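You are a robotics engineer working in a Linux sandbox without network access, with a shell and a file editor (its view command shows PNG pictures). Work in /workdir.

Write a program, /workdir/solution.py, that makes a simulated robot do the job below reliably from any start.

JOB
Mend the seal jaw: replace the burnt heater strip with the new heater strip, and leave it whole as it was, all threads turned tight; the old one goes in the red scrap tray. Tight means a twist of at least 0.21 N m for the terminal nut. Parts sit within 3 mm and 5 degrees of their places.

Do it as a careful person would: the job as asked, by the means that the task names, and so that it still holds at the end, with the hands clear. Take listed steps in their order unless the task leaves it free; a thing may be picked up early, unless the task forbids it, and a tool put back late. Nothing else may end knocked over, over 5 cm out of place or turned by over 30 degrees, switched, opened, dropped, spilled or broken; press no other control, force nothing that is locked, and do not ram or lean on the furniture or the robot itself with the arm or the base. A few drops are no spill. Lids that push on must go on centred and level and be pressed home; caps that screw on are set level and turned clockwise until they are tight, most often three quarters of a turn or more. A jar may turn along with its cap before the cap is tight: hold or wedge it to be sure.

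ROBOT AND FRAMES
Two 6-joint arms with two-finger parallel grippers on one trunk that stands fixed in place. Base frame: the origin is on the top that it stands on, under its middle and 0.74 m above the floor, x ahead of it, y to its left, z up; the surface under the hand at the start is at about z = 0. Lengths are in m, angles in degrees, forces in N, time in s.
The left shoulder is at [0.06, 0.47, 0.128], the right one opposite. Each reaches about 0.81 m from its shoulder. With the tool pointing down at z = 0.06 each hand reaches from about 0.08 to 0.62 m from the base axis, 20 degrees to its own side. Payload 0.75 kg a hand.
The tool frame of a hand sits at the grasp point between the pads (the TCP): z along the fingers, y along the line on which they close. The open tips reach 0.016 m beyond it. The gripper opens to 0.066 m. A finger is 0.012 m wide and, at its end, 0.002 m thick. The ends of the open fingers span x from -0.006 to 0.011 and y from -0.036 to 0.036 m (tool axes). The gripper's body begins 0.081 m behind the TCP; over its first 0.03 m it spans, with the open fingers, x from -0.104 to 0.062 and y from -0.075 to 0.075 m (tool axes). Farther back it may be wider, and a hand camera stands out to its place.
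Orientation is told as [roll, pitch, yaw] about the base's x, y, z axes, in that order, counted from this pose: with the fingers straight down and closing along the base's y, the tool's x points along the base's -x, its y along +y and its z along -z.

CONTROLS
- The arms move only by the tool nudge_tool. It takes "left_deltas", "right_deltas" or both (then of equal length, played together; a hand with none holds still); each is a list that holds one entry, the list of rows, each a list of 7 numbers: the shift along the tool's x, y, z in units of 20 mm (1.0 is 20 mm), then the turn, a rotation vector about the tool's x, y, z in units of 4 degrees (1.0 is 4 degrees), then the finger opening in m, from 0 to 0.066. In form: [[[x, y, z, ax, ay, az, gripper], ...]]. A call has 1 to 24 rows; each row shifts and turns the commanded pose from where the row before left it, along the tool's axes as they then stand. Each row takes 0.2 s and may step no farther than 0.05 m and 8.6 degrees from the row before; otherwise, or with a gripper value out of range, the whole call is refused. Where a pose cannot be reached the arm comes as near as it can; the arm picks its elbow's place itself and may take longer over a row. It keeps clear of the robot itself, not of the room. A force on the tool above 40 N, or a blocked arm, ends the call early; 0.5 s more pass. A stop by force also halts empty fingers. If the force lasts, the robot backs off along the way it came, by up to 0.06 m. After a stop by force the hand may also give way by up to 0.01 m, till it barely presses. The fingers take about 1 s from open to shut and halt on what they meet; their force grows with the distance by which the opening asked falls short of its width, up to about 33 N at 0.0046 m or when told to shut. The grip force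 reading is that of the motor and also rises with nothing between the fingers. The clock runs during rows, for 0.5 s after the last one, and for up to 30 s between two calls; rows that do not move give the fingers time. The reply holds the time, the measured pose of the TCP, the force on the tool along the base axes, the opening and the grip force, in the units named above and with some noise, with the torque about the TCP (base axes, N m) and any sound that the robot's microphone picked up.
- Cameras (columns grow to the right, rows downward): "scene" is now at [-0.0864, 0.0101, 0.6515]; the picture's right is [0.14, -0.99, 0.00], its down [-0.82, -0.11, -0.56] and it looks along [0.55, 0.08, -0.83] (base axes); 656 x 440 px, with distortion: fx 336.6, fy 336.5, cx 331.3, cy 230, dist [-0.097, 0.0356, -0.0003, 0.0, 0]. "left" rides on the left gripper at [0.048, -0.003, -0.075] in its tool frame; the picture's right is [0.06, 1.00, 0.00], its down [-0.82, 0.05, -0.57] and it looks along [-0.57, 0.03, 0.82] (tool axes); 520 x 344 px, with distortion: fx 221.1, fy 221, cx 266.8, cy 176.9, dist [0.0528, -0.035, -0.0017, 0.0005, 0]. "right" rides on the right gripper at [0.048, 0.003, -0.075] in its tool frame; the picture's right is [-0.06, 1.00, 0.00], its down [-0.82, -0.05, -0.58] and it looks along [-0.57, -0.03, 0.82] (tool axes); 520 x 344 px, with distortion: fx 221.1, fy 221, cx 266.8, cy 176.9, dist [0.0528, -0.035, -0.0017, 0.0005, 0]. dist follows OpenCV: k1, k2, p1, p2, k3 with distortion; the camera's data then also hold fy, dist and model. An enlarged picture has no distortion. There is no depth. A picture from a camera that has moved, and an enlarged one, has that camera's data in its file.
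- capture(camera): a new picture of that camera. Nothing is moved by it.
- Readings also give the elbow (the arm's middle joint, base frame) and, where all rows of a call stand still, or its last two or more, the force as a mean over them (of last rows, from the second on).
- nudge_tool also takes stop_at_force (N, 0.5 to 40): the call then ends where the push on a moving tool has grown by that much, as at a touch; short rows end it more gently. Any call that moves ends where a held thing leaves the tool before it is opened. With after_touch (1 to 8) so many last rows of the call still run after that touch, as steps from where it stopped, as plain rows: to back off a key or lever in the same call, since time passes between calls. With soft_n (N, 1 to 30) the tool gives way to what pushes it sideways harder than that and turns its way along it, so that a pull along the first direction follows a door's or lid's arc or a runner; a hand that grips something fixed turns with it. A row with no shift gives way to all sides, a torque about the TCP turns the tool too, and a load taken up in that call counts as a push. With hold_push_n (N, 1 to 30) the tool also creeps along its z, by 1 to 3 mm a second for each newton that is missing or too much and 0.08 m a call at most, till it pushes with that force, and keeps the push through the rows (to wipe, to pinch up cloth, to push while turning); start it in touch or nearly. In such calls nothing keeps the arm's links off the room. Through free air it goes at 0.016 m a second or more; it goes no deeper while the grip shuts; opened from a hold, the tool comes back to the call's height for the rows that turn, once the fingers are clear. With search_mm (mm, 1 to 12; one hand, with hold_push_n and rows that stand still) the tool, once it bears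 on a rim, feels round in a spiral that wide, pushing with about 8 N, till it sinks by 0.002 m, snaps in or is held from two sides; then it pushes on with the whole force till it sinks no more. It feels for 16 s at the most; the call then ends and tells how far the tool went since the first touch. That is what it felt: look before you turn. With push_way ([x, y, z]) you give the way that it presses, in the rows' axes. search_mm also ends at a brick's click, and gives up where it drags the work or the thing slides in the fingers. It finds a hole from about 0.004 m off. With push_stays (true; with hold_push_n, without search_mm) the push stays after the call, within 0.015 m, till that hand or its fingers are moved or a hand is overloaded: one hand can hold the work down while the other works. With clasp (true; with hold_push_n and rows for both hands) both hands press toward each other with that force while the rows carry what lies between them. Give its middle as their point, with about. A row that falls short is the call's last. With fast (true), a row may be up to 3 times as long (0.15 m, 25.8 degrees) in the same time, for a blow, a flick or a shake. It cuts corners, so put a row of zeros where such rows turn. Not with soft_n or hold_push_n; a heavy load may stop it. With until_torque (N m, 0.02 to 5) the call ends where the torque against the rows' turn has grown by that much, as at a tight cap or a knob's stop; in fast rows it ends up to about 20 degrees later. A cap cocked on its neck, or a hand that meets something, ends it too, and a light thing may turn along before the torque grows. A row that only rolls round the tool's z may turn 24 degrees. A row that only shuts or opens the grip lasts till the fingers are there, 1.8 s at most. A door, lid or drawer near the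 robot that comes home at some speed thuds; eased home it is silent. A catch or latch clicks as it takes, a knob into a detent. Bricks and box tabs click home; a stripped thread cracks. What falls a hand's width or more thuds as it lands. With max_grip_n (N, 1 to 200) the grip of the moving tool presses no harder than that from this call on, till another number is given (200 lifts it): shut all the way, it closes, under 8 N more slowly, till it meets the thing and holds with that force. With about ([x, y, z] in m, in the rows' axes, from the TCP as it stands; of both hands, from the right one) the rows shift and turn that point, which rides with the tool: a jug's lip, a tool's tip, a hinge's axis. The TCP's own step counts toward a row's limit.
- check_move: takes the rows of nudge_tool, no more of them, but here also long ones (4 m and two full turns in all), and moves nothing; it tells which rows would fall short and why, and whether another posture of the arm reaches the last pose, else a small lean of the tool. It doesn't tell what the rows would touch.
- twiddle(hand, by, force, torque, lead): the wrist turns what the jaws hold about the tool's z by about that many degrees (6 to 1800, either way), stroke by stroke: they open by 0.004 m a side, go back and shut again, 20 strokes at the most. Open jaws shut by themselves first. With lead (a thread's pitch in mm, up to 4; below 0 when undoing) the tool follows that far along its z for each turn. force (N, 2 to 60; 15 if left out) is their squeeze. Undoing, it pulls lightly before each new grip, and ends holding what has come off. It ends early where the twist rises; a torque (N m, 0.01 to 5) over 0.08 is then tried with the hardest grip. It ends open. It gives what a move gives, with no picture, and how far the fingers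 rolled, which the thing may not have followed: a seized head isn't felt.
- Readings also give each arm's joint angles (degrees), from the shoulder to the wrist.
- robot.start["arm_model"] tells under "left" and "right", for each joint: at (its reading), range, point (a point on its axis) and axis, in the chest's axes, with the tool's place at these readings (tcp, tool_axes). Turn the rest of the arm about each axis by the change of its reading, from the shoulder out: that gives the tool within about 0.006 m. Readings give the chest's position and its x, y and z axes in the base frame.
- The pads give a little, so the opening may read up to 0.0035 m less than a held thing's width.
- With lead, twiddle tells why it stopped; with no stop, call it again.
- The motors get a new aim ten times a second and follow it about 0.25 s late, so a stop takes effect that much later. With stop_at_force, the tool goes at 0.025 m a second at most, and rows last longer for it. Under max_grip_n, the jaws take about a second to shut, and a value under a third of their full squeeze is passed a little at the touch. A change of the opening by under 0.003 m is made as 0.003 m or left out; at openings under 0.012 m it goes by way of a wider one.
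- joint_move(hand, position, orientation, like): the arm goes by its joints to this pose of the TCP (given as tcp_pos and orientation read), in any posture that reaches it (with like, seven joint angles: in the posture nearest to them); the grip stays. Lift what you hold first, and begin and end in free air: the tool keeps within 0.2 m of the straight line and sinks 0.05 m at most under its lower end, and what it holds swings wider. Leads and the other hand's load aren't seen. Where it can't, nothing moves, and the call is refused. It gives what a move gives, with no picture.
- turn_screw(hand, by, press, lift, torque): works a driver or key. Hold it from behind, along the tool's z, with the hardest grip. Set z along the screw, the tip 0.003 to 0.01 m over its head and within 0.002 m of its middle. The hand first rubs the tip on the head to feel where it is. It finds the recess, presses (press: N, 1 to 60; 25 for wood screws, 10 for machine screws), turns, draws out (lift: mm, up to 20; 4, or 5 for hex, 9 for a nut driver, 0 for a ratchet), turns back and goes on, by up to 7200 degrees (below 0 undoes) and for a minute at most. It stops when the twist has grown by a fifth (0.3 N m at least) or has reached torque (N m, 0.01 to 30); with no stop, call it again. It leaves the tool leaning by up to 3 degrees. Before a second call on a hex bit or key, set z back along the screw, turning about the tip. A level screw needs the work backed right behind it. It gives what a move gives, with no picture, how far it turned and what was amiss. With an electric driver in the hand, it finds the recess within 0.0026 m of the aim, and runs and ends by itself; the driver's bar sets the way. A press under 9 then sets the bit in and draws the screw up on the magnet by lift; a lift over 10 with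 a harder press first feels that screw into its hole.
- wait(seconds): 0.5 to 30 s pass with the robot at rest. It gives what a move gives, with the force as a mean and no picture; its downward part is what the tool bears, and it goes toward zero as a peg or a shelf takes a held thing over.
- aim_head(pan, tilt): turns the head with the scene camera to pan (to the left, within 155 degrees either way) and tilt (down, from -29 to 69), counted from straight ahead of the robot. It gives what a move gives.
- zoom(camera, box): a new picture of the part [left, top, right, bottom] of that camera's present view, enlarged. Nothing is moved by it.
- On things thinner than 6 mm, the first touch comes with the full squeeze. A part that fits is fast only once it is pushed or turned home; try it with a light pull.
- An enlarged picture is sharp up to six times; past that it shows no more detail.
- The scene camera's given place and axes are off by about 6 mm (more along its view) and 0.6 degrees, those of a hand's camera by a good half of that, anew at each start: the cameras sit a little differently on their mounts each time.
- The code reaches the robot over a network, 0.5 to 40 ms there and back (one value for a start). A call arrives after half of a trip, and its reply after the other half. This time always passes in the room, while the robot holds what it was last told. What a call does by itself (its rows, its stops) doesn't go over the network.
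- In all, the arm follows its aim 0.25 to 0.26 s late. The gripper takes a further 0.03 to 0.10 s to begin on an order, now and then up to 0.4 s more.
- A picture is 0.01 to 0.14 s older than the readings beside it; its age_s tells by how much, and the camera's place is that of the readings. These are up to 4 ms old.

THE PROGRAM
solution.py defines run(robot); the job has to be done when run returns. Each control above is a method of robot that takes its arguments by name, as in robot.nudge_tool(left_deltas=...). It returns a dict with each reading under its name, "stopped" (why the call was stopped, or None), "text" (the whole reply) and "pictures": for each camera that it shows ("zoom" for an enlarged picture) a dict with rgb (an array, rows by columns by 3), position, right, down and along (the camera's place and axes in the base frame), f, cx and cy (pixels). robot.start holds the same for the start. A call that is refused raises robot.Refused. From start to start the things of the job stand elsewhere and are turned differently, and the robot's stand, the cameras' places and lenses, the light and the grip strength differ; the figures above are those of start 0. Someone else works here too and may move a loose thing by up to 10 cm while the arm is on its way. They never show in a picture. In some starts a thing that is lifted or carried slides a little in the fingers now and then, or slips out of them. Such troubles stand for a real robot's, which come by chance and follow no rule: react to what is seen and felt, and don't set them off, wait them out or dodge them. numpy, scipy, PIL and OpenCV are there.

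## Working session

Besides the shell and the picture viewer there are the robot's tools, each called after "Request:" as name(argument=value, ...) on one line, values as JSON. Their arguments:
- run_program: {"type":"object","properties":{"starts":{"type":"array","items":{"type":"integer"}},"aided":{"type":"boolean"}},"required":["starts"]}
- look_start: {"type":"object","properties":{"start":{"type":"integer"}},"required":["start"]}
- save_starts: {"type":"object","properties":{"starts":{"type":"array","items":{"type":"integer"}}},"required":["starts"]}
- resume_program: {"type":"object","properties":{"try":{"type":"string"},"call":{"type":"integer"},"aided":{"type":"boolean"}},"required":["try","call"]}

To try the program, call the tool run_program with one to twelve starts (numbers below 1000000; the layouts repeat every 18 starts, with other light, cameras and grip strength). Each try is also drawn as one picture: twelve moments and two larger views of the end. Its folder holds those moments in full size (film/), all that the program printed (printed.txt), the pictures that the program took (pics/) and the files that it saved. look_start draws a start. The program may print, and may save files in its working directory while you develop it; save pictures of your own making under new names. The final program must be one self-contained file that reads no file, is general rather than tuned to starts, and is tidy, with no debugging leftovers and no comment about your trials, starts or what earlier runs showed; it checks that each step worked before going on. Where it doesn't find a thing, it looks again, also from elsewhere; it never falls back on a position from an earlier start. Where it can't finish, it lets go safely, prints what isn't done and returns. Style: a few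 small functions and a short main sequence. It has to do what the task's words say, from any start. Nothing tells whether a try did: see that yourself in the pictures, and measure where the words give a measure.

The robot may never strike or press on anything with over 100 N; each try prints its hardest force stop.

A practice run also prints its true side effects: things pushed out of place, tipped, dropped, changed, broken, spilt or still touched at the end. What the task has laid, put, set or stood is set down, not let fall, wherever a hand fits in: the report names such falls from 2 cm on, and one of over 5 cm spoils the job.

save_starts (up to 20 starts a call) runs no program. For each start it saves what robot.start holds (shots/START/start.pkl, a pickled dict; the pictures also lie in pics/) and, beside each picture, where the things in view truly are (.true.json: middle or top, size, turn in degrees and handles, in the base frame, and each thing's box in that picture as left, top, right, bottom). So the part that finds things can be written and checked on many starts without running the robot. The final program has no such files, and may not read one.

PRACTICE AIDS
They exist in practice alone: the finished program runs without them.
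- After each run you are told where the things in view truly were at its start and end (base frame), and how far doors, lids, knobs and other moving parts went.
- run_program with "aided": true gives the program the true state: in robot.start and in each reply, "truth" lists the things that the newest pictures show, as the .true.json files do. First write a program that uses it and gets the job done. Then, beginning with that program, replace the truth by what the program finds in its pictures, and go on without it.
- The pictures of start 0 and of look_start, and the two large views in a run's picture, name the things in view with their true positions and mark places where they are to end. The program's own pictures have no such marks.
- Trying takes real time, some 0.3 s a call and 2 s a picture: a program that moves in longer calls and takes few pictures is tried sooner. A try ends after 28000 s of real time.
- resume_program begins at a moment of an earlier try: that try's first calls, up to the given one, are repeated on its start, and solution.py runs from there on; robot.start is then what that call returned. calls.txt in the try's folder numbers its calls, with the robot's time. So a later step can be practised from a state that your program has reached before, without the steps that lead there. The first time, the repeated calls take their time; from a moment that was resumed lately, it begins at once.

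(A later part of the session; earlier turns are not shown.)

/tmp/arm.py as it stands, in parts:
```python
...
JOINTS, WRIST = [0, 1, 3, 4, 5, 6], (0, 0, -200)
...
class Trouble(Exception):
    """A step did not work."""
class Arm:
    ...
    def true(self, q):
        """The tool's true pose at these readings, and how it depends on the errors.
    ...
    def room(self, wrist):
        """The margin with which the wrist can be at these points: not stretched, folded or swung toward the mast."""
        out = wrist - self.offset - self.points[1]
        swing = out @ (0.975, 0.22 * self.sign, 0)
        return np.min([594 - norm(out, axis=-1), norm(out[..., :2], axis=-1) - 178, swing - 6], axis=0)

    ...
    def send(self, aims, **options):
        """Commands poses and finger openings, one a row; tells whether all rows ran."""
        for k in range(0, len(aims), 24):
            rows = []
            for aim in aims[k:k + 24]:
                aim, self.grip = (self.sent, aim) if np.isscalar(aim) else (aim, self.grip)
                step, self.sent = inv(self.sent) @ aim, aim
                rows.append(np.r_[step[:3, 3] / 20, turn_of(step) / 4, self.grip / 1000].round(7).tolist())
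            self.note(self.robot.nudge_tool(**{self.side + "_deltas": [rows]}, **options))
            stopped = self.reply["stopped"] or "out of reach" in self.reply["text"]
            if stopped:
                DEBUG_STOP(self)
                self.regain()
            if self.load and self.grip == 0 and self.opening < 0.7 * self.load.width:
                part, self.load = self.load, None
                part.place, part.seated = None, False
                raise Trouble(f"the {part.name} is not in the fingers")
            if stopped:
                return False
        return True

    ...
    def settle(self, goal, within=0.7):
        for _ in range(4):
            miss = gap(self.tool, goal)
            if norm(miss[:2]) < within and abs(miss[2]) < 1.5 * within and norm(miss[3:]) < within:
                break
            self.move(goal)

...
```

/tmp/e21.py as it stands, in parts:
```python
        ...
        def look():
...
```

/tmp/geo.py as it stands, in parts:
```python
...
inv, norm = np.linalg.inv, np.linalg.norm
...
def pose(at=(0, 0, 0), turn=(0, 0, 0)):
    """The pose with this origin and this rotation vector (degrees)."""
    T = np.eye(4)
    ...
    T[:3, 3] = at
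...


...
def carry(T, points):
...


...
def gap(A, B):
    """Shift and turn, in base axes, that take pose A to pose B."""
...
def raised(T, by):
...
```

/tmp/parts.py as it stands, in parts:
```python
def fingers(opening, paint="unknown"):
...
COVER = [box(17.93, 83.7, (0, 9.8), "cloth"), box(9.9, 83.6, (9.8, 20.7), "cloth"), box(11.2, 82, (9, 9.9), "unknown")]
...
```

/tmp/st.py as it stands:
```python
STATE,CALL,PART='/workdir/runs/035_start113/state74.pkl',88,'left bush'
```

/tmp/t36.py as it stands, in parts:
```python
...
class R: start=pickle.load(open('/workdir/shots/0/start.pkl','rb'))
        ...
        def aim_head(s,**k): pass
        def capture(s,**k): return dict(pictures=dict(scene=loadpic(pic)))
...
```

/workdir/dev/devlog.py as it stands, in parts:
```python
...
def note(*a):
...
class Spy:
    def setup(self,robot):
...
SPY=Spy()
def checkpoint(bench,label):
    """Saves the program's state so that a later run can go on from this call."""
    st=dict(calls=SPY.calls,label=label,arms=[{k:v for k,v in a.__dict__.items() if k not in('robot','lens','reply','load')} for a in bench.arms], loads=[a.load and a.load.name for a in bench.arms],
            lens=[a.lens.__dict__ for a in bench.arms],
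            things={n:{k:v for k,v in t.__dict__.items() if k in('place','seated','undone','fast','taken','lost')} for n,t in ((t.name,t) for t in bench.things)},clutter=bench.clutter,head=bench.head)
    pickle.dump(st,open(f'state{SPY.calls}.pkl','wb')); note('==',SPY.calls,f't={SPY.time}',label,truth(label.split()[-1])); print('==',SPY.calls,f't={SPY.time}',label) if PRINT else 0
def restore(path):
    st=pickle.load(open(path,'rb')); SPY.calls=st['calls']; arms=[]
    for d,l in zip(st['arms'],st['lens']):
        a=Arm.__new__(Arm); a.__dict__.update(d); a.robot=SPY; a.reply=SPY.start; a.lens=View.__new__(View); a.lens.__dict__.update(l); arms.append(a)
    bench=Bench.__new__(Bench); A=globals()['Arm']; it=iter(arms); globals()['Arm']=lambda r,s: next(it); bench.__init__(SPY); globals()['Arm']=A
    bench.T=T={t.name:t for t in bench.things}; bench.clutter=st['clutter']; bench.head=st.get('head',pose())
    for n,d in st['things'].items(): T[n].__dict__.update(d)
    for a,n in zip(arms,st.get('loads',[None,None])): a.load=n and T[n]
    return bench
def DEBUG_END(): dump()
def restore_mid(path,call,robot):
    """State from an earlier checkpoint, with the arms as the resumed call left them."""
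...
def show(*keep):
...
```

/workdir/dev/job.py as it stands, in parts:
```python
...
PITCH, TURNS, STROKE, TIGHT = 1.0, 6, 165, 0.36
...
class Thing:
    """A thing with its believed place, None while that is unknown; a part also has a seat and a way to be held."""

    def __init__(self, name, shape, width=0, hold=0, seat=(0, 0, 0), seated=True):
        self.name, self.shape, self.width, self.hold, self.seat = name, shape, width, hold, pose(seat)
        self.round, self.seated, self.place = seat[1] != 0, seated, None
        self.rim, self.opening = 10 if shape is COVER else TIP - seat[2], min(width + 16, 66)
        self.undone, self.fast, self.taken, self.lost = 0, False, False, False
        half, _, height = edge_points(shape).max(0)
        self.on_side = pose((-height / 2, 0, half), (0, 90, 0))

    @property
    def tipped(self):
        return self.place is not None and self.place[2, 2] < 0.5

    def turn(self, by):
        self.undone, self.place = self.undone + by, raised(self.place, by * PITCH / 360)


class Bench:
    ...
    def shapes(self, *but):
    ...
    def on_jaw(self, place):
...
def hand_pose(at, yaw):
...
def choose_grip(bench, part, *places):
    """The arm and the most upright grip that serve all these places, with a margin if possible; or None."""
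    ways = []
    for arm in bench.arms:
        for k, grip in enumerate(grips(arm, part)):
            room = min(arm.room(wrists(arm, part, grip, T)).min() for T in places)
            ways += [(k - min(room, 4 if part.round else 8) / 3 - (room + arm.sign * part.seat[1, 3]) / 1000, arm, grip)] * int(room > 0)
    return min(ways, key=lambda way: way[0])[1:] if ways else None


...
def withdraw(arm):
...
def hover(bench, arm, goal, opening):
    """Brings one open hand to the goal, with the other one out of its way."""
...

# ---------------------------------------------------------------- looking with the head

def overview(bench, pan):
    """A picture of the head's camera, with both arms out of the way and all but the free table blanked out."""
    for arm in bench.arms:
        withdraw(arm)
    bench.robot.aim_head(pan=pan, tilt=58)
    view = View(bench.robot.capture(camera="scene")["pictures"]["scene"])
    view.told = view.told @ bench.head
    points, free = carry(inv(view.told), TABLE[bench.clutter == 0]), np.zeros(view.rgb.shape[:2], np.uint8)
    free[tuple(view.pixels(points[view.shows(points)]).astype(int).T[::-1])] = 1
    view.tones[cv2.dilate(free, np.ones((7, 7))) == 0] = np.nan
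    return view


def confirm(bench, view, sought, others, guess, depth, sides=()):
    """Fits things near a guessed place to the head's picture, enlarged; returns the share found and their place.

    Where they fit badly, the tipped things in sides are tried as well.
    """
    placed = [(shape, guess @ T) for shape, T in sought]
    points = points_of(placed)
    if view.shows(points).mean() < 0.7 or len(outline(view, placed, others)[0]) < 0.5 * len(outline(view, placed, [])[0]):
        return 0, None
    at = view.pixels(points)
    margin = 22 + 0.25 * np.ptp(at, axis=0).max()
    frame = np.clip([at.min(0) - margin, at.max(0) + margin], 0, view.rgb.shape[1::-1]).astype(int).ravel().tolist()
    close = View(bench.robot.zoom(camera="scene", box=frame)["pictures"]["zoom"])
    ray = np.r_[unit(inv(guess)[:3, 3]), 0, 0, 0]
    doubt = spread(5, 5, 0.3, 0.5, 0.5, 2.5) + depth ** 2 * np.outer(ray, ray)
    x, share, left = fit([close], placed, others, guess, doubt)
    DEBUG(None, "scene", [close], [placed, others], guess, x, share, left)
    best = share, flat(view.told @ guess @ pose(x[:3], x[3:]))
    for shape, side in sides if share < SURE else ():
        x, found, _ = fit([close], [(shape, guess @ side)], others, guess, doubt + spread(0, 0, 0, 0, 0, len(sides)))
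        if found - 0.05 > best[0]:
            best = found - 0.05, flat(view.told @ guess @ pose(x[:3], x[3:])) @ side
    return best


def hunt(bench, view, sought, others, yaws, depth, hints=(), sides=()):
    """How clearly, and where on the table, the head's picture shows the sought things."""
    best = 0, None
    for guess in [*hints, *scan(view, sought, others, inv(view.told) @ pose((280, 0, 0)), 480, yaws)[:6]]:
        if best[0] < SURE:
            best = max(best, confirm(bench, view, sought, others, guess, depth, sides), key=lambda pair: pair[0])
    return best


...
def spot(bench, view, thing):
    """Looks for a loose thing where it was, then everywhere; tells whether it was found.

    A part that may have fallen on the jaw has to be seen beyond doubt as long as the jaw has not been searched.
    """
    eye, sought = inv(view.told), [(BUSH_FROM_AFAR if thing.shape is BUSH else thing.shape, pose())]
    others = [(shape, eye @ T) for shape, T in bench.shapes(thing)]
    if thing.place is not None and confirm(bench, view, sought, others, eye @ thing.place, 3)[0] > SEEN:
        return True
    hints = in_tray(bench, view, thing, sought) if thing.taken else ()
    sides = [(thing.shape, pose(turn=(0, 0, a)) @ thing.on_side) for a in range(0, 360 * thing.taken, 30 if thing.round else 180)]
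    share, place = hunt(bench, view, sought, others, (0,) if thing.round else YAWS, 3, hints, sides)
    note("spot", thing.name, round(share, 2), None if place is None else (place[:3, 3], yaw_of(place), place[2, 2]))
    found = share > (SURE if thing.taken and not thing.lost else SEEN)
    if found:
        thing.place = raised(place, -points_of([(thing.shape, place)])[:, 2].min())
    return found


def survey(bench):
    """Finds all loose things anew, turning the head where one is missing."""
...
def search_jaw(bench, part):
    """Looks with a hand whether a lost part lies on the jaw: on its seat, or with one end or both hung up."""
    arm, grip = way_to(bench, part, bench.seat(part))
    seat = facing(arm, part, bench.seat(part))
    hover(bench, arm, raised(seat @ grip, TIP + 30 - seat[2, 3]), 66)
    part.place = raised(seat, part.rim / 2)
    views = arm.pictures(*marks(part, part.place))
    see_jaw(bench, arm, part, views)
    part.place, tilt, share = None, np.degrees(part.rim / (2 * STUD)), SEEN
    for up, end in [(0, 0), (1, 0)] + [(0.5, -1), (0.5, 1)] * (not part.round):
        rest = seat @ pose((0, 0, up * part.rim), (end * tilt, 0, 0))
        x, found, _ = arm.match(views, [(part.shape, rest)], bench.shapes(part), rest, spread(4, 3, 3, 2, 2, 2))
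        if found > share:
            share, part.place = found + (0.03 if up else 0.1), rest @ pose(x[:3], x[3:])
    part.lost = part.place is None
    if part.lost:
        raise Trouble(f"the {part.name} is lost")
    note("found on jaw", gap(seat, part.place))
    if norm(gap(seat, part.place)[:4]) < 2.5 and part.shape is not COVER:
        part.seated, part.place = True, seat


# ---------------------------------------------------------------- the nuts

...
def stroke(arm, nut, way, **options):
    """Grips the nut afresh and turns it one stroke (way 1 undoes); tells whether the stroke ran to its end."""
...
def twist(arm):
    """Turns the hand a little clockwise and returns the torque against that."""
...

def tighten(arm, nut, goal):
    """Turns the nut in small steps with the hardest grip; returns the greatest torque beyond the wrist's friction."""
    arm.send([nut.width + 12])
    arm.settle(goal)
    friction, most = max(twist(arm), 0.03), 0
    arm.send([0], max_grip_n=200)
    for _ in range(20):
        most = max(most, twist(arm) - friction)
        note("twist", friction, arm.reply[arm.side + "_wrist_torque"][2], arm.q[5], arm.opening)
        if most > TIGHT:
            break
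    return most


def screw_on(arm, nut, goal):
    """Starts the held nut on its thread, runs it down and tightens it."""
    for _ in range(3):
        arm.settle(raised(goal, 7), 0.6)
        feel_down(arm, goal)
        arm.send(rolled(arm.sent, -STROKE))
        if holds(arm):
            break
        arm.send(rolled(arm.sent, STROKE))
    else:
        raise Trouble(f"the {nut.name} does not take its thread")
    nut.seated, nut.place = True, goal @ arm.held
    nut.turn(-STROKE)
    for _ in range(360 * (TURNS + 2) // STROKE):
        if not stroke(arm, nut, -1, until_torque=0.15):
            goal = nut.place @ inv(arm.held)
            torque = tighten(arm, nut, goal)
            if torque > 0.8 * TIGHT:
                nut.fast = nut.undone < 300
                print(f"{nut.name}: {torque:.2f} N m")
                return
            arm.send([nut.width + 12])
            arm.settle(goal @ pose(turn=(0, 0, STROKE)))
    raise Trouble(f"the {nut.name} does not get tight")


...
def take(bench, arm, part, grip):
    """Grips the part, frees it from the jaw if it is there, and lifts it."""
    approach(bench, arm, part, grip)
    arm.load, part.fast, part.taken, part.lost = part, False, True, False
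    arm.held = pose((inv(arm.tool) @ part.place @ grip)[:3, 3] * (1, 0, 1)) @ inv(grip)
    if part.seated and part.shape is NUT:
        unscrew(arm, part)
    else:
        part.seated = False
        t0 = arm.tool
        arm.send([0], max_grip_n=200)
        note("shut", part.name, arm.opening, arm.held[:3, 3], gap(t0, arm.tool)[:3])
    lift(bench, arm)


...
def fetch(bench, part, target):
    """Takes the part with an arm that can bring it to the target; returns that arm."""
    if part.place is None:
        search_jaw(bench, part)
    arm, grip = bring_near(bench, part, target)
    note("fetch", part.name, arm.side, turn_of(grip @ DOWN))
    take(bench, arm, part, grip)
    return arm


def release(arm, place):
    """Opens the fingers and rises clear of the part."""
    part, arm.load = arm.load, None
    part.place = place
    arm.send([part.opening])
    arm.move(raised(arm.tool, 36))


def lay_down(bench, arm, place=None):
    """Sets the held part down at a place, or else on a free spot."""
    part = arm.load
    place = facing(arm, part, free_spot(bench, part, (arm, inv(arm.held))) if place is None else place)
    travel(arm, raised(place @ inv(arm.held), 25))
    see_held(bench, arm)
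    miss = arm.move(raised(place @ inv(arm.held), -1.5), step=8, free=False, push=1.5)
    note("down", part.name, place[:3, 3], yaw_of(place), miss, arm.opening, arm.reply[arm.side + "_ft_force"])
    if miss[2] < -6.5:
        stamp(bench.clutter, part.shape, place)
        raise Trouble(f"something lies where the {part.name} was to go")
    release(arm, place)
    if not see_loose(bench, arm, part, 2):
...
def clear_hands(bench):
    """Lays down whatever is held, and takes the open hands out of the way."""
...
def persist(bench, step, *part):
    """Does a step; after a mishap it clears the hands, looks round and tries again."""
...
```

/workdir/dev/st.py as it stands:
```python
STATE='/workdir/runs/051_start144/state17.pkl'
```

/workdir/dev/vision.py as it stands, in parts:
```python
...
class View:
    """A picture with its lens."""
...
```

```bash
cd /workdir; for s in 216 234; do echo "-- $s"; awk '/== .* put_on left bush/{f=1} f' runs/054_start$s/notes.txt | grep -v "^  \[" | cut -c1-190 | head -48; done; cat dev/e30.py
```

```text
-- 216
== 500 t=645.5 put_on left bush [('ceramic bush', [0.15, 0.15, 0.06], -90.0, 0), ('ceramic bush', [0.15, -0.051, 0.06], -90.0, 0)]
   choice right nut right [-2.07 -9.79 -3.66] [np.float64(105.9), np.float64(3.8)]
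fetch right nut right [ 4.71  4.71 89.91]
TROUBLE 504 the right nut is not where it was
spot right nut 1.0 (array([ 157.39, -157.78,   -0.8 ]), np.float64(-0.17878204720965993), np.float64(0.9999999999999999))
   choice right nut right [-2.07 -9.79 -3.66] [np.float64(42.1), np.float64(3.8)]
fetch right nut right [ 4.71  4.71 89.91]
shut right nut 27.7 [ 0.26 -0.26 18.83] [ 0.39 -0.09  0.1 ]
lift [-0.24  0.98  0.98  0.14  0.04  0.06] 27.7
held [-1.19 -0.41 18.16] [ 4.83 -4.59 89.92]
   feel [-0.89  0.29  0.   -0.18  0.06  0.19]
pull [ 0.69 -0.77  3.02 -0.67 -0.22  0.03]
back [ 0.4  -0.98  2.86  0.16 -0.16 -0.11]
stroke 1832 29.4 [ 1.1   0.54 19.46] 0.07
stroke 1668 28.3 [ 1.48 -0.65 18.77] 0.03
stroke 1505 29.4 [ 1.19  0.24 18.4 ] 0.04
stroke 1341 28.3 [ 1.    0.22 17.95] 0.1
stroke 1178 29.4 [ 1.2   0.72 18.49] 0.11
stroke 1014 28.3 [ 1.3  -0.09 17.97] 0.06
stroke 851 29.4 [ 1.    0.6  18.11] 0.08
stroke 688 28.3 [ 0.91  1.31 18.55] 0.04
stroke 524 29.4 [ 0.92  1.18 18.59] 0.04
stroke 361 28.3 [ 0.62  1.08 18.45] 0.08
stroke 198 29.4 [ 1.01  0.59 18.43] 0.05
stroke 34 28.3 [ 1.1   0.17 17.99] 0.08
!! 561 ['time: 779.4', "right joints allow a turn about the tool's z of: [100.0, -250.0]", 'stopped in row 5 (right hand): the torque grew by the amount asked; the commanded pose is now the 
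regain refused 0
stroke -58 28.6 [-1.34  0.94 29.27] 0.11
twist 0.03 0.01 -11.323419941559424 28.1
twist 0.03 0.12 -7.646061749531427 27.7
twist 0.03 0.16 -4.405706810807808 27.5
twist 0.03 0.29 -0.8550767662703055 27.7
twist 0.03 0.35 2.794403267427342 27.900000000000002
twist 0.03 0.36 6.4316797028798085 27.900000000000002
twist 0.03 0.41 9.931145821171354 27.900000000000002
== 578 t=802.0 put_on right nut [('terminal nut', [0.24, 0.136, 0.008], -124.0, 0), ('terminal nut', [0.15, -0.05, 0.073], -6.0, 0)]
   choice left nut left [-22.87 -17.53   1.22] [np.float64(110.3), np.float64(25.5)]
fetch left nut left [ -0.  -0. -90.]
shut left nut 27.7 [-0.    0.   18.65] [0.5  0.08 0.02]
lift [-0.12  1.14  1.17  0.09  0.1   0.19] 27.7
held [ 0.33  0.07 18.24] [  0.02  -0.02 -90.  ]
   feel [ 0.06 -0.36  0.35 -0.07 -0.02 -0.19]
pull [-0.13  1.3   3.01  0.72  0.28 -0.  ]
back [-0.13  1.44  2.8  -0.09 -0.02 -0.07]
stroke 1830 29.4 [-0.16  0.45 19.41] -0.04
stroke 1666 28.1 [-0.49  0.26 19.14] 0.05
stroke 1502 29.4 [-0.36  0.56 19.29] 0.03
stroke 1337 28.1 [-0.21 -0.02 18.93] 0.07
-- 234
== 475 t=621.7 put_on left bush [('ceramic bush', [0.15, 0.15, 0.06], -90.0, 0), ('ceramic bush', [0.15, -0.05, 0.06], -90.0, 0)]
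   choice right nut right [11.48  2.38 -4.05] [np.float64(101.5), np.float64(1.1)]
fetch right nut right [ 3.93  3.93 89.94]
TROUBLE 479 the right nut is not where it was
spot right nut 0.99 (array([ 206.22, -247.45,   -0.55]), np.float64(-0.06469899392275019), np.float64(0.9999999999999999))
   choice right nut right [11.48  2.38 -4.05] [np.float64(90.3), np.float64(1.1)]
fetch right nut right [ 3.93  3.93 89.94]
shut right nut 27.799999999999997 [-0.03 -0.21 18.78] [ 0.1   0.21 -0.  ]
lift [-0.66  0.76 -0.    0.1  -0.13 -0.  ] 27.599999999999998
held [-1.54 -0.26 18.34] [ 4.06 -3.79 89.95]
   feel [-0.59  0.21 -0.01  0.16 -0.05 -0.09]
pull [ 0.59 -0.89  2.94 -0.67 -0.23 -0.07]
back [ 0.39 -1.08  2.88  0.15 -0.16 -0.21]
stroke 1831 29.5 [ 0.55 -1.51 20.04] 0.03
stroke 1668 28.3 [ 0.72 -2.41 19.44] 0.08
stroke 1504 29.5 [ 0.44 -1.73 18.87] 0.07
stroke 1340 28.3 [ 0.64 -1.33 18.92] 0.03
stroke 1177 29.5 [ 0.55 -1.03 19.26] 0.07
stroke 1013 28.3 [ 0.54 -1.64 19.15] 0.09
stroke 849 29.3 [ 0.64 -2.05 18.59] 0.1
stroke 686 28.3 [ 0.53 -1.65 18.45] 0.03
stroke 522 29.3 [ 0.34 -1.45 18.9 ] 0.01
stroke 358 28.3 [ 0.82 -2.46 18.  ] 0.08
stroke 194 29.5 [ 0.44 -1.47 18.42] 0.04
stroke 31 28.3 [ 0.44 -1.37 18.77] -0.01
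!! 535 ['time: 752.0', "right joints allow a turn about the tool's z of: [60.0, -280.0]", 'stopped in row 7 (right hand): the torque grew by the amount asked; the commanded pose is now the m
stroke -97 28.6 [ 0.95 -1.17 18.76] 0.08
twist 0.06 0.12 -11.407101917847148 28.299999999999997
twist 0.06 0.17 -7.904104815380026 28.1
twist 0.06 0.26 -4.456995767207549 28.1
twist 0.06 0.33 -0.9072937913119161 28.1
twist 0.06 0.39 3.033461495632757 28.1
twist 0.06 0.53 6.501172996587544 28.1
== 551 t=775.1 put_on right nut [('terminal nut', [0.246, 0.133, 0.008], -105.0, 0), ('terminal nut', [0.15, -0.05, 0.073], -4.0, 0)]
   choice left nut left [-7.25 -5.34  1.27] [np.float64(113.8), np.float64(23.8)]
fetch left nut left [ -0.  -0. -90.]
shut left nut 28.8 [-0.37  0.   18.57] [ 0.2 -0.1  0.1]
lift [-1.19  0.17 -0.61  0.05  0.05 -0.43] 28.8
held [-0.23  0.03 18.17] [ -0.   0. -90.]
   feel [ 0.82 -0.06 -0.12  0.19  0.05 -0.08]
pull [ 0.09  1.92  3.88  0.93  0.39 -0.18]
back [0.19 2.07 3.58 0.11 0.08 0.05]
stroke 1831 28.8 [ 0.16  0.14 20.61] 0.06
stroke 1667 28.1 [ 0.32  1.8  20.4 ] 0.06
stroke 1502 29.3 [ 0.46  0.4  20.38] 0.05
stroke 1338 28.1 [ 0.27  1.09 20.43] 0.02
stroke 1173 29.3 [ 0.24  0.69 20.39] 0.04
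stroke 1008 28.1 [ 0.34  1.16 20.36] 0.06
_choose=choose_grip
def choose_grip(bench,part,*places):
    way=_choose(bench,part,*places)
    if way: note('   choice',part.name,way[0].side,way[0].offset,[round(way[0].room(wrists(way[0],part,way[1],T)).min(),1) for T in places]) if len(places)>1 else 0
    return way
```

```bash
cd /workdir; python3 - <<'E'
import re
p='dev/job.py'; s=open(p).read()
old=s[s.index('def tighten('):s.index('def screw_on(')]
new='''def tighten(arm, nut, goal):
    """Turns the nut in small steps with the hardest grip until it is tight or the pads slip on it.

    Returns the greatest torque beyond the wrist's friction.
    """
    arm.send([nut.width + 12])
    arm.settle(goal)
    friction, most = max(twist(arm), 0.03), 0
    arm.send([0], max_grip_n=200)
    for _ in range(30):
        torque = twist(arm) - friction
        most = max(most, torque)
        nut.turn(-4)
        note("twist", friction, arm.reply[arm.side + "_wrist_torque"][2], arm.q[5], arm.opening)
        if most > TIGHT or torque < most - 0.15:
            break
    return most


'''
s=s.replace(old,new)
s=s.replace("        if not stroke(arm, nut, -1, until_torque=0.15):","        if nut.undone < 60 or not stroke(arm, nut, -1, until_torque=0.15):")
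s=s.replace("min(room, 4 if part.round else 8)","min(room, 6 if part.round else 8)")
open(p,'w').write(s)
E
mkdir -p dev/old/v34; cp dev/{geo,shapes,parts,vision,arm,job,main}.py dev/old/v34/
grep -v "^  \[" runs/054_start180/notes.txt | awk '/SLIP/{f=1} f' | cut -c1-200 | head -40; grep -B6 SLIP runs/054_start180/notes.txt | grep -v "^  \[" | cut -c1-200; ls runs/054_start180/pics | tail -60 | head -5
```

```text
SLIP new strip from [ 150.79 -250.28    0.  ] at [ 151.63 -251.21   85.12] now [('new heater strip', [0.148, -0.25, 0.005], -115.0, 0)]
TROUBLE 36 the new strip is not in the fingers
spot new strip 0.98 (array([ 152.32, -252.19,    1.74]), np.float64(-24.480316751890474), np.float64(0.9999999999999999))
hand over new strip right [ 0.  0. 16.] [ 0. -0. 90.] 49.58540026702221
touch [-2.4, -4.5, 9.3] [0.07 0.04 0.69 0.17 0.17 0.14]
  eased [ 0.14 -0.03  0.8   0.25  0.36  0.05]
shut new strip 13.299999999999999 [ 0.03  0.   16.8 ] [-0.19  0.1  -0.  ]
lift [-0.15  0.08 -0.56 -0.03 -0.06 -0.03] 13.299999999999999
down new strip [255. -30.   0.] -0.0 [ 1.05 -0.77 -1.72 -0.15 -0.09  0.03] 13.299999999999999 [0.8, 3.0, 5.3]
== 66 t=86.7 lay_ready new strip [('new heater strip', [0.25, -0.028, 0.005], -91.0, 0)]
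   choice left nut left [0. 0. 0.] [np.float64(9.4), np.float64(9.4)]
fetch left nut left [ -0.  -0. -90.]
stroke 164 27.5 [ 0.91 -0.3  18.02] -0.08
stroke 329 28.9 [ 0.93  0.17 17.99] -0.08
stroke 493 27.9 [ 0.59 -0.91 18.02] -0.06
stroke 656 28.6 [ 0.3  -1.21 18.36] -0.04
stroke 820 27.9 [ 0.49 -1.72 18.13] -0.05
stroke 985 28.6 [ 0.44 -0.61 18.36] 0.01
stroke 1148 27.9 [ 0.31 -1.92 18.42] -0.02
stroke 1313 28.6 [ 0.37 -0.69 18.63] -0.01
stroke 1477 28.9 [ 0.78 -0.19 18.6 ] 0.0
stroke 1641 27.9 [ 0.79 -0.36 18.72] -0.03
stroke 1805 28.9 [ 0.8  -0.28 18.69] -0.08
stroke 1970 27.5 [ 0.59 -0.88 18.73] -0.04
stroke 2134 28.9 [ 0.4  -0.48 18.87] 0.01
pull [ 0.55  1.07  2.94  0.72  0.2  -0.32]
back [ 0.65  1.27  2.79 -0.15  0.04 -0.28]
stroke 2299 28.6 [ 1.13  0.25 21.45] 0.04
pull free [-0.2   0.38 11.31 -0.08 -0.03  0.03]
lift [ 0.28 -0.51 -0.5   0.09  0.01  0.19] 28.6
down left nut [245. 130.   0.] -0.0 [ 0.99  0.42 -2.16  0.12 -0.03  0.17] 28.6 [0.1, -0.5, 2.6]
== 118 t=197.8 take_off left nut [('terminal nut', [0.245, 0.129, 0.008], -117.0, 0), ('terminal nut', [0.15, -0.05, 0.073], -90.0, 0)]
   choice left bush left [-12.13  -8.47   1.28] [np.float64(23.0), np.float64(23.0)]
fetch left bush left [ -0.  -0. -90.]
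shut left bush 16.299999999999997 [ 0.17  0.   18.14] [ 0.3  -0.12  0.12]
lift [ 0.25 -0.51  0.08  0.13  0.1   0.11] 16.299999999999997
down left bush [145. 260.   0.] -0.0 [-0.42 -0.59 -1.38  0.    0.07 -0.06] 16.0 [0.4, -2.3, 4.0]
== 135 t=215.6 take_off left bush [('ceramic bush', [0.148, 0.261, 0.006], -90.0, 0), ('ceramic bush', [0.15, -0.05, 0.06], -90.0, 0)]
   choice right nut left [-12.49  -7.6    1.82] [np.float64(4.4), np.float64(4.4)]
fetch right nut left [ -4.71   4.71 -89.91]
touch [-2.2, -2.9, 13.7] [ 0.12  0.83  1.06  0.24 -0.04 -0.03]
  eased [ 0.3   0.74  1.16  0.28  0.05 -0.13]
shut new strip 13.299999999999999 [ 0.8   0.   17.16] [ 0.12 -0.01 -0.01]
!! 31 ['time: 48.8', "right joints allow a turn about the tool's z of: [170.0, -170.0]", 'stopped in row 8 (right hand): the held thing left the tool; the commanded pose is now the measured one']
SLIP new strip from [ 150.79 -250.28    0.  ] at [ 151.63 -251.21   85.12] now [('new heater strip', [0.148, -0.25, 0.005], -115.0, 0)]
--
fetch cover left [ -3.14  -3.14 -89.96]
shut cover 19.0 [ 1.3   0.   28.19] [-0.   0.1  0. ]
lift [ 0.38 -0.05  1.36 -0.05 -0.16 -0.28] 19.0
!! 369 ['time: 495.8', "left joints allow a turn about the tool's z of: [110.0, -230.0]", 'stopped in row 6 (left hand): the held thing left the tool; the commanded pose is now the measured one']
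SLIP cover from [445.67 294.04   0.  ] at [276.94 293.49  90.27] now [('seal cover', [0.338, 0.291, 0.011], -94.0, 0)]
589_zoom.json
589_zoom.png
590_zoom.json
590_zoom.png
593_scene.json
```

View /workdir/runs/054_start180/film.png

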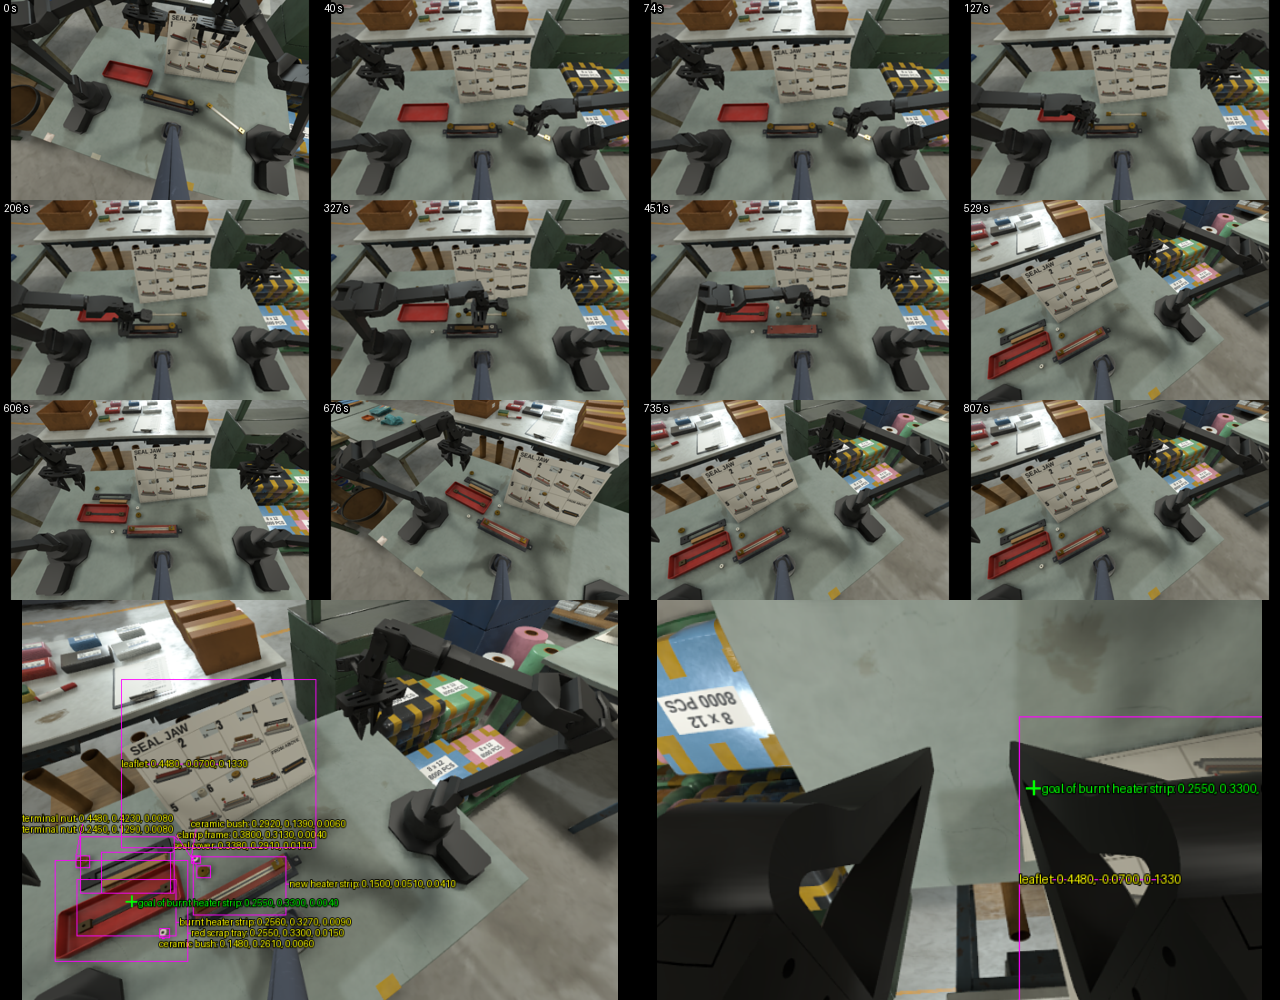

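```bash
cd /workdir; for f in runs/0[3-5]*/notes.txt; do if grep -q "^SLIP" $f; then echo "$f: $(tail -1 $(dirname $f)/printed.txt | cut -c1-10) $(grep -cE 'Not done' $(dirname $f)/printed.txt)"; grep "^SLIP" $f | cut -c1-190; fi; done; ls -d runs/0[3-5]* | wc -l
```

```text
runs/030_start23/notes.txt: cost {'joi 0
SLIP new strip from [ 207.67 -284.98    0.  ] at [ 207.66 -282.93   43.52] now [('new heater strip', [0.208, -0.281, 0.005], -167.0, 0), ('burnt heater strip', [0.36, 0.332, 0.009], -89.0, 0
runs/030_start27/notes.txt: cost {'joi 0
SLIP frame from [ 292.31 -100.39   81.81] at [ 329.77 -303.15   89.62] now [('clamp frame', [0.394, -0.262, 0.013], -102.0, 176)]
runs/035_start108/notes.txt: cost {'joi 1
SLIP right nut from [153.07 -47.87  72.  ] at [129.32 -45.43  74.57] now [('terminal nut', [0.13, 0.328, 0.008], -60.0, 0), ('terminal nut', [0.15, -0.05, 0.079], -30.0, 0)]
runs/035_start111/notes.txt: cost {'joi 1
SLIP frame from [204.53 -92.56  77.47] at [205.15 -92.22  88.21] now [('clamp frame', [0.2, -0.1, 0.05], -90.0, 0)]
SLIP cover from [204.95 -93.08  36.  ] at [205.31 -92.11  82.79] now [('seal cover', [0.202, -0.1, 0.047], -90.0, 0)]
SLIP new strip from [ 218.92 -284.88    0.  ] at [ 219.27 -284.1    77.97] now [('new heater strip', [0.221, -0.299, 0.011], 44.0, 90), ('burnt heater strip', [0.309, 0.183, 0.009], -89.0, 0
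runs/035_start115/notes.txt: cost {'joi 0
SLIP burnt strip from [401.26 280.23  74.91] at [200.2  250.84  48.5 ] now [('new heater strip', [0.282, -0.257, 0.005], -158.0, 0), ('burnt heater strip', [0.206, 0.251, 0.005], -150.0, 0)]
runs/047_start130/notes.txt: cost {'joi 0
SLIP new strip from [238.2  -42.31  85.17] at [239.65 -41.01  76.56] now [('new heater strip', [0.249, -0.05, 0.041], -90.0, 0), ('burnt heater strip', [0.36, 0.228, 0.009], -90.0, 0)]
runs/047_start135/notes.txt: cost {'joi 0
SLIP frame from [ 389.76 -170.52    0.  ] at [ 389.83 -170.73   85.62] now [('clamp frame', [0.405, -0.164, 0.004], -89.0, 0)]
runs/047_start140/notes.txt: cost {'joi 1
SLIP new strip from [ 180.83 -272.37    0.  ] at [ 180.94 -272.58   79.19] now [('new heater strip', [0.183, -0.286, 0.005], 1.0, 0), ('burnt heater strip', [0.312, 0.286, 0.009], -90.0, 0)]
runs/048_start140/notes.txt: cost {'nud 0
SLIP new strip from [ 180.17 -272.35    0.  ] at [ 181.05 -272.49   79.71] now [('new heater strip', [0.184, -0.285, 0.005], -4.0, 0), ('burnt heater strip', [0.312, 0.286, 0.009], -90.0, 0)
runs/049_start140/notes.txt: cost {'nud 0
SLIP new strip from [ 179.91 -272.2     0.  ] at [ 179.98 -270.69   49.33] now [('new heater strip', [0.184, -0.282, 0.005], -3.0, 0), ('burnt heater strip', [0.312, 0.286, 0.009], -90.0, 0)
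runs/054_start180/notes.txt: cost {'joi 1
SLIP new strip from [ 150.79 -250.28    0.  ] at [ 151.63 -251.21   85.12] now [('new heater strip', [0.148, -0.25, 0.005], -115.0, 0)]
SLIP cover from [445.67 294.04   0.  ] at [276.94 293.49  90.27] now [('seal cover', [0.338, 0.291, 0.011], -94.0, 0)]
runs/054_start198/notes.txt: cost {'joi 0
SLIP left nut from [148.22 152.72  65.67] at [126.83 149.39  65.32] now [('terminal nut', [0.15, 0.15, 0.073], -29.0, 0), ('terminal nut', [0.15, -0.05, 0.073], 11.0, 0)]
68
```

```bash
cd /workdir; grep -v "^  \[" runs/054_start180/notes.txt | awk '/SLIP cover/{f=1} f' | cut -c1-200 | head -50; ls runs/054_start180/pics | grep -E "^3[67]"
```

```text
SLIP cover from [445.67 294.04   0.  ] at [276.94 293.49  90.27] now [('seal cover', [0.338, 0.291, 0.011], -94.0, 0)]
TROUBLE 374 the cover is not in the fingers
spot cover 0.01 (array([310.66, 269.36,   0.05]), np.float64(-2.1105672891006235), np.float64(1.0))
spot cover 0.17 (array([170.23, -17.07,  -0.02]), np.float64(1.0762666386597284), np.float64(1.0))
spot cover 0 None
found on jaw [-11.14   2.52  -4.41   0.41   0.14  -0.02]
   choice cover left [-13.37  -7.79   1.55] [np.float64(2.8), np.float64(12.9)]
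fetch cover left [ -9.42  -9.42 -89.64]
TROUBLE 410 the cover is not where it was
spot cover 0.1 (array([313.64, 343.67,   0.03]), np.float64(-2.157948235796055), np.float64(1.0))
spot cover 0.0 (array([556.74, 544.73,   0.01]), np.float64(-75.23632667319444), np.float64(0.9999999999999999))
spot cover 0 None
TROUBLE 443 the cover is lost
spot cover 0.01 (array([310.36, 257.38,   0.03]), np.float64(-2.0830624095028356), np.float64(1.0))
spot cover 0.03 (array([568.67, 516.6 ,  -0.04]), np.float64(-76.48424950588716), np.float64(0.9999999999999999))
spot cover 0 None
TROUBLE 477 the cover is lost
spot cover 0.01 (array([310.65, 269.44,   0.04]), np.float64(-2.1160904138807695), np.float64(0.9999999999999999))
spot cover 0.0 (array([436.41, 480.63,  -0.  ]), np.float64(-54.800137649135245), np.float64(1.0))
spot cover 0 None
TROUBLE 511 the cover is lost
spot cover 0.31 (array([330.85, 280.53,  18.84]), np.float64(177.91946988348263), np.float64(2.2204460492503136e-16))
spot cover 0 None
spot cover 0 None
found on jaw [-10.61   3.38  -2.38   1.4    0.03  -0.23]
   choice cover left [-13.78  -7.62   1.51] [np.float64(5.8), np.float64(16.2)]
fetch cover left [-12.56 -12.56 -89.36]
TROUBLE 547 the cover is not where it was
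spot cover 0.18 (array([331.12, 280.53,  18.63]), np.float64(177.81465848048234), np.float64(2.220446049250313e-16))
spot cover 0 None
spot cover 0 None
TROUBLE 580 the cover is lost
== 581 t=806.8 clear_hands  []
360_zoom.json
360_zoom.png
361_zoom.json
361_zoom.png
363_left.json
363_left.png
364_zoom.json
364_zoom.png
365_zoom.json
365_zoom.png
375_left.json
375_left.png
376_zoom.json
376_zoom.png
377_zoom.json
377_zoom.png
378_left.json
378_left.png
379_zoom.json
379_zoom.png
```

```bash
cd /workdir; for d in runs/047_start13[0-9] runs/047_start141 runs/054_start144; do echo "$(basename $d) $(grep -m1 '^jaw' $d/notes.txt | sed 's/.*\[//; s/\].*//' | awk '{printf "(%d,%d)",$1,$2}') $(grep '^down' $d/notes.txt | sed -E 's/down ([a-z ]+) \[ *([-0-9.]+) +([-0-9.]+) .*\] (-?[0-9]+)\.[0-9]+ \[.*/\1(\2,\3,\4)/; s/\.,/,/g' | sed 's/left /L/; s/right /R/; s/ strip//' | tr '\n' ' ' | cut -c1-220)"; done; python3 - <<'E'
import json,glob
for k in (0,1,2,4,7):
    f=sorted(glob.glob(f'/workdir/shots/{k}/pics/*scene*.true.json'))
    if not f: continue
    t=json.load(open(f[0])); t=t if isinstance(t,list) else t.get('things',t)
    for x in t:
        if 'leaflet' in x['name']: print(k,{a:b for a,b in x.items() if a not in('box',)})
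E
```

```text
047_start130 (239,-40) Lnut(235,175,-0) Lbush(240,230,-0) Rnut(220,-260,-0) Rbush(275,-250,-0) frame(340,-100,-0) cover(365,-420,-0) burnt(348.46,238.73,0) 
047_start131 (243,44) Lnut(240,260,-0) Lbush(185,245,-0) Rnut(245,-175,-0) Rbush(300,-155,-0) frame(345,20,-0) cover(470,335,-0) burnt(354.28,322.04,-0) 
047_start132 (307,49) Lnut(310,260,-0) Lbush(305,385,-0) Rnut(310,-170,-0) Rbush(255,-150,-0) frame(215,240,-29) cover(410,60,-0) burnt(410.86,335.04,0) 
047_start133 (308,3) Lnut(350,480,-0) Lbush(310,215,-0) Rnut(355,-295,-0) Rbush(270,-200,-0) frame(450,-205,-0) cover(210,-145,-0) burnt(413.88,288.8,0) 
047_start134 (250,-51) Lnut(250,165,-0) Lbush(255,220,-0) Rnut(315,-275,-0) Rbush(340,-330,-0) frame(350,-110,-0) cover(420,-185,-0) burnt(360.32,233.79,-0) 
047_start135 (287,-107) Lnut(285,110,-0) Lbush(240,145,-0) Rnut(380,-335,-0) Rbush(255,-320,-0) frame(390,-170,-0) cover(315,-395,-0) burnt(397.06,178.53,-0) 
047_start136 (250,-49) Lnut(250,165,-0) Lbush(250,220,-0) Rnut(250,-265,-0) Rbush(320,-370,-0) frame(350,-110,-0) cover(455,-365,-0) burnt(358.43,233.71,-0) 
047_start137 (264,60) Lnut(490,395,-0) Lbush(265,265,-0) Rnut(265,-155,-0) Rbush(320,-140,-0) frame(365,35,-0) cover(190,260,-29) burnt(369.04,345.61,-0) 
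047_start138 (195,55) Lnut(195,275,-0) Lbush(415,300,-0) Rnut(240,-155,-0) Rbush(225,-210,-0) frame(295,30,-0) cover(370,65,-0) burnt(301.19,342.19,-0) 
047_start139 (290,-97) Lnut(285,120,-0) Lbush(230,115,-0) Rnut(420,-395,-0) Rbush(425,-450,-0) frame(390,-230,-0) cover(330,-385,29) burnt(397.74,188.97,0) 
047_start141 (304,-51) Lnut(305,165,-0) Lbush(250,180,-0) Rnut(210,-245,-0) Rbush(415,-325,-0) frame(405,-160,-0) cover(480,-290,-0) burnt(411.15,235.38,-0) 
054_start144 (143,50) new(255,-35,13) Lnut(240,135,29) Lbush(140,265,16) Rnut(210,-195,29) Rbush(215,-250,16) frame(370,315,43) cover(440,300,19) burnt(247.2,336.29,13) 
0 {'name': 'leaflet', 'centre': [0.446, -0.069, 0.133], 'size': [0.42, 0.193, 0.265], 'yaw': -83.0, 'tilt': 0, 'foot_top_z': [0.0, 0.265]}
1 {'name': 'leaflet', 'centre': [0.532, -0.115, 0.133], 'size': [0.42, 0.193, 0.265], 'yaw': -86.0, 'tilt': 0, 'foot_top_z': [0.0, 0.265]}
2 {'name': 'leaflet', 'centre': [0.636, -0.008, 0.133], 'size': [0.42, 0.193, 0.265], 'yaw': -98.0, 'tilt': 0, 'foot_top_z': [0.0, 0.265]}
4 {'name': 'leaflet', 'centre': [0.58, -0.176, 0.133], 'size': [0.42, 0.193, 0.265], 'yaw': -93.0, 'tilt': 0, 'foot_top_z': [0.0, 0.265]}
7 {'name': 'leaflet', 'centre': [0.656, 0.071, 0.133], 'size': [0.42, 0.193, 0.265], 'yaw': -87.0, 'tilt': 0, 'foot_top_z': [0.0, 0.265]}
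```

```bash
cd /workdir; python3 - <<'E'
p='dev/job.py'; s=open(p).read()
def rep(a,b):
    global s
    assert s.count(a)==1,(a,s.count(a)); s=s.replace(a,b)
rep("""        self.undone, self.fast, self.taken, self.lost = 0, False, False, False
""","""        self.undone, self.fast, self.lost, self.last_held = 0, False, False, None
""")
rep("""    def turn(self, by):""","""    @property
    def taken(self):
        return self.last_held is not None

    def turn(self, by):""")
rep("arm.load, part.fast, part.taken, part.lost = part, False, True, False","arm.load, part.fast, part.lost = part, False, False")
rep('''def overview(bench, pan):
    """A picture of the head's camera, with both arms out of the way and all but the free table blanked out."""
    for arm in bench.arms:
        withdraw(arm)
    bench.robot.aim_head(pan=pan, tilt=58)
    view = View(bench.robot.capture(camera="scene")["pictures"]["scene"])
    view.told = view.told @ bench.head
    points, free''','''def table_view(bench, arm=None):
    """A picture of the head's camera or of that arm's, with all but the free table blanked out."""
    camera = arm.side if arm else "scene"
    view = View(bench.robot.capture(camera=camera)["pictures"][camera])
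    view.told = arm.tool @ arm.mount if arm else view.told @ bench.head
    view.camera, view.fingers = camera, [(fingers(arm.opening), arm.tool)] if arm else []
    points, free''')
rep('''    return view


def confirm(''','''    return view


def overview(bench, pan):
    for arm in bench.arms:
        withdraw(arm)
    bench.robot.aim_head(pan=pan, tilt=58)
    return table_view(bench)


def confirm(''')
rep("Fits things near a guessed place to the head's picture, enlarged;","Fits things near a guessed place to the picture, enlarged;")
rep('zoom(camera="scene", box=frame)','zoom(camera=view.camera, box=frame)')
rep("the head's picture shows the sought things","the picture shows the sought things")
rep("for shape, T in bench.shapes(thing)]\n    if thing.place","for shape, T in bench.shapes(thing) + view.fingers]\n    if thing.place")
rep("looking with the head\n","looking over the table\n")
rep('''    part.lost = part.place is None
    if part.lost:
        raise Trouble(f"the {part.name} is lost")
    note("found on jaw", gap(seat, part.place))
    if norm(gap(seat, part.place)[:4]) < 2.5 and part.shape is not COVER:
        part.seated, part.place = True, seat
''','''    if part.place is None:
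        return False
    note("found on jaw", gap(seat, part.place), share)
    if norm(gap(seat, part.place)[:4]) < 2.5 and part.shape is not COVER:
        part.seated, part.place = True, seat
    return True


def search_table(bench, part):
    """Looks with a hand whether a lost part lies on the table, round the place where it was last held."""
    for ahead, lean in ((0, 0), (70, 20), (-70, 0), (0, 20)) if part.taken else ():
        x, y = part.last_held[:2, 3]
        goal = pose((max(x + ahead, 150), y, 0), (0, -lean, 0)) @ hand_pose((0, 0, 200), 0)
        arm = max(bench.arms, key=lambda arm: arm.room(carry(goal, WRIST)))
        if arm.room(carry(goal, WRIST)) > 10:
            hover(bench, arm, goal, 66)
            if spot(bench, table_view(bench, arm), part):
                return True
    return False


def recover(bench, part):
    """Searches with a hand for a part that the head does not see, at the likelier place first."""
    over_jaw = not part.taken or bench.on_jaw(raised(part.last_held, -40))
    part.lost = not any(look(bench, part) for look in (search_jaw, search_table)[::1 if over_jaw else -1])
    if part.lost:
        raise Trouble(f"the {part.name} is lost")
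''')
rep("        if found > share:\n            share, part.place = found + (0.03","        if found > share and x[2] + up * part.rim > -2:\n            share, part.place = found + (0.03")
rep("""    if part.place is None:
        search_jaw(bench, part)""","""    if part.place is None:
        recover(bench, part)""")
open(p,'w').write(s)
p='dev/arm.py'; s=open(p).read()
rep("""            if self.load and self.grip == 0 and""","""            if self.load:
                self.load.last_held = self.tool @ self.held
            if self.load and self.grip == 0 and""")
open(p,'w').write(s)
p='dev/devlog.py'; s=open(p).read()
rep("'fast','taken','lost')","'fast','last_held','lost')")
rep("    for n,d in st['things'].items(): T[n].__dict__.update(d)\n","    for n,d in st['things'].items():\n        if d.pop('taken',False): d['last_held']=d['place']\n        T[n].__dict__.update(d)\n")
open(p,'w').write(s)
E
grep -n "found on jaw" runs/0[345]*/notes.txt | cut -c1-130; grep "^==" runs/054_start180/notes.txt | cut -c1-60
```

```text
runs/035_start108/notes.txt:137:found on jaw [-0.12  0.17 -0.85 -0.55  0.19 -0.03]
runs/035_start110/notes.txt:203:found on jaw [ 0.08  0.68  1.29  0.67 -0.03 -0.  ]
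runs/035_start111/notes.txt:137:found on jaw [-0.06 -0.3   0.09  0.07  0.07 -0.22]
runs/035_start111/notes.txt:182:found on jaw [ 0.09  0.04 -4.03  1.97 -0.22  0.19]
runs/035_start111/notes.txt:245:found on jaw [ 2.04  0.62 -0.96  0.19 -0.38  0.  ]
runs/035_start111/notes.txt:285:found on jaw [ 0.82  1.29 -0.88  0.18 -0.18 -0.29]
runs/035_start111/notes.txt:340:found on jaw [-0.11  0.17  1.58 -0.63  0.12 -0.3 ]
runs/035_start111/notes.txt:385:found on jaw [ 0.21  0.29  1.4  -0.52  0.1  -0.07]
runs/035_start111/notes.txt:430:found on jaw [-0.57  0.18  1.36 -0.56  0.04  0.12]
runs/035_start113/notes.txt:151:found on jaw [-0.09 -0.78 -0.44 -0.38 -0.08 -0.21]
runs/035_start113/notes.txt:241:found on jaw [-0.43  0.96  1.25  0.6   0.01 -0.08]
runs/035_start121/notes.txt:193:found on jaw [-1.7  -2.47 16.43 -6.89 -0.32 -0.73]
runs/035_start121/notes.txt:237:found on jaw [-1.35  1.85 12.88 -6.95 -0.22 -0.44]
runs/035_start121/notes.txt:281:found on jaw [ 0.48 -1.77 -1.12  1.31 -0.07  0.45]
runs/035_start121/notes.txt:390:found on jaw [-0.21  0.12  1.37 -0.67 -0.06  0.  ]
runs/035_start121/notes.txt:560:found on jaw [-15.26  -0.22  16.95 -10.44  -0.93   8.55]
runs/047_start130/notes.txt:199:found on jaw [-0.42 -0.42  0.86 -0.34 -0.31 -0.01]
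runs/051_start158/notes.txt:124:found on jaw [ 0.59 -0.41  0.2  -0.13 -0.08 -0.06]
runs/054_start180/notes.txt:236:found on jaw [-11.14   2.52  -4.41   0.41   0.14  -0.02]
runs/054_start180/notes.txt:366:found on jaw [-10.61   3.38  -2.38   1.4    0.03  -0.23]
runs/054_start198/notes.txt:363:found on jaw [-0.06  0.57 -0.81  0.64 -0.06  0.09]
== 10 t=10.9 prepare  []
== 17 t=22.0 survey  []
== 66 t=86.7 lay_ready new strip [('new heater strip', [0.25
== 118 t=197.8 take_off left nut [('terminal nut', [0.245, 0
== 135 t=215.6 take_off left bush [('ceramic bush', [0.148, 
== 186 t=321.4 take_off right nut [('terminal nut', [0.245, 
== 205 t=346.0 take_off right bush [('ceramic bush', [0.292,
== 242 t=376.2 take_off frame [('clamp frame', [0.378, 0.313
== 263 t=399.9 take_off cover [('seal cover', [0.45, 0.29, 0
== 316 t=441.9 scrap burnt strip [('new heater strip', [0.25
== 355 t=477.4 put_on new strip [('new heater strip', [0.15,
== 581 t=806.8 clear_hands  []
```

```bash
cd /workdir; python3 - <<'E'
p='dev/job.py'; s=open(p).read()
def rep(a,b):
    global s
    assert s.count(a)==1,(a,s.count(a)); s=s.replace(a,b)
rep(" and x[2] + up * part.rim > -2:",":")
rep("self.undone, self.fast, self.lost, self.last_held = 0, False, False, None","self.undone, self.fast, self.searches, self.last_held = 0, False, 0, None")
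rep("arm.load, part.fast, part.lost = part, False, False","arm.load, part.fast, part.searches = part, False, 0")
rep("thing.taken and not thing.lost","thing.taken and not thing.searches")
rep(s[s.index("def recover("):s.index("# ---------------------------------------------------------------- the nuts")],'''def recover(bench, part):
    """Searches with a hand for a part that the head does not see: the likelier place first, the next time the other."""
    over_jaw = not part.taken or bench.on_jaw(raised(part.last_held, -40))
    looks = (search_jaw, search_table) if (over_jaw + part.searches) % 2 else (search_table, search_jaw)
    found = any(look(bench, part) for look in looks)
    part.searches += 1
    if not found:
        raise Trouble(f"the {part.name} is lost")


''')
open(p,'w').write(s)
p='dev/devlog.py'; s=open(p).read()
rep("'last_held','lost')","'last_held','searches')")
open(p,'w').write(s)
E
cat > dev/e31.py <<'E'
def run(robot):
    robot=SPY.setup(robot); bench=restore_mid(STATE,CALL,robot); T=bench.T; part=T[PART]
    part.place,part.seated,part.last_held=None,False,pose(LAST)
    try:
        clear_hands(bench); survey(bench)
        print(persist(bench,put_on,part))
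    finally: show()
E
echo "STATE,CALL,PART,LAST='/workdir/runs/054_start180/state355.pkl',374,'cover',(277,293,90)" > dev/st.py; ./build.sh st.py e31.py; sed -n 366,378p runs/054_start180/calls.txt
```

```text
366 489.6 s nudge_tool
367 490.8 s nudge_tool
368 493.5 s nudge_tool
369 495.8 s nudge_tool
370 495.8 s capture
371 497.3 s wait
372 497.3 s capture
373 497.3 s capture
374 498.1 s joint_move
375 498.9 s nudge_tool
376 503.1 s nudge_tool
377 504.1 s aim_head
378 504.1 s capture
```

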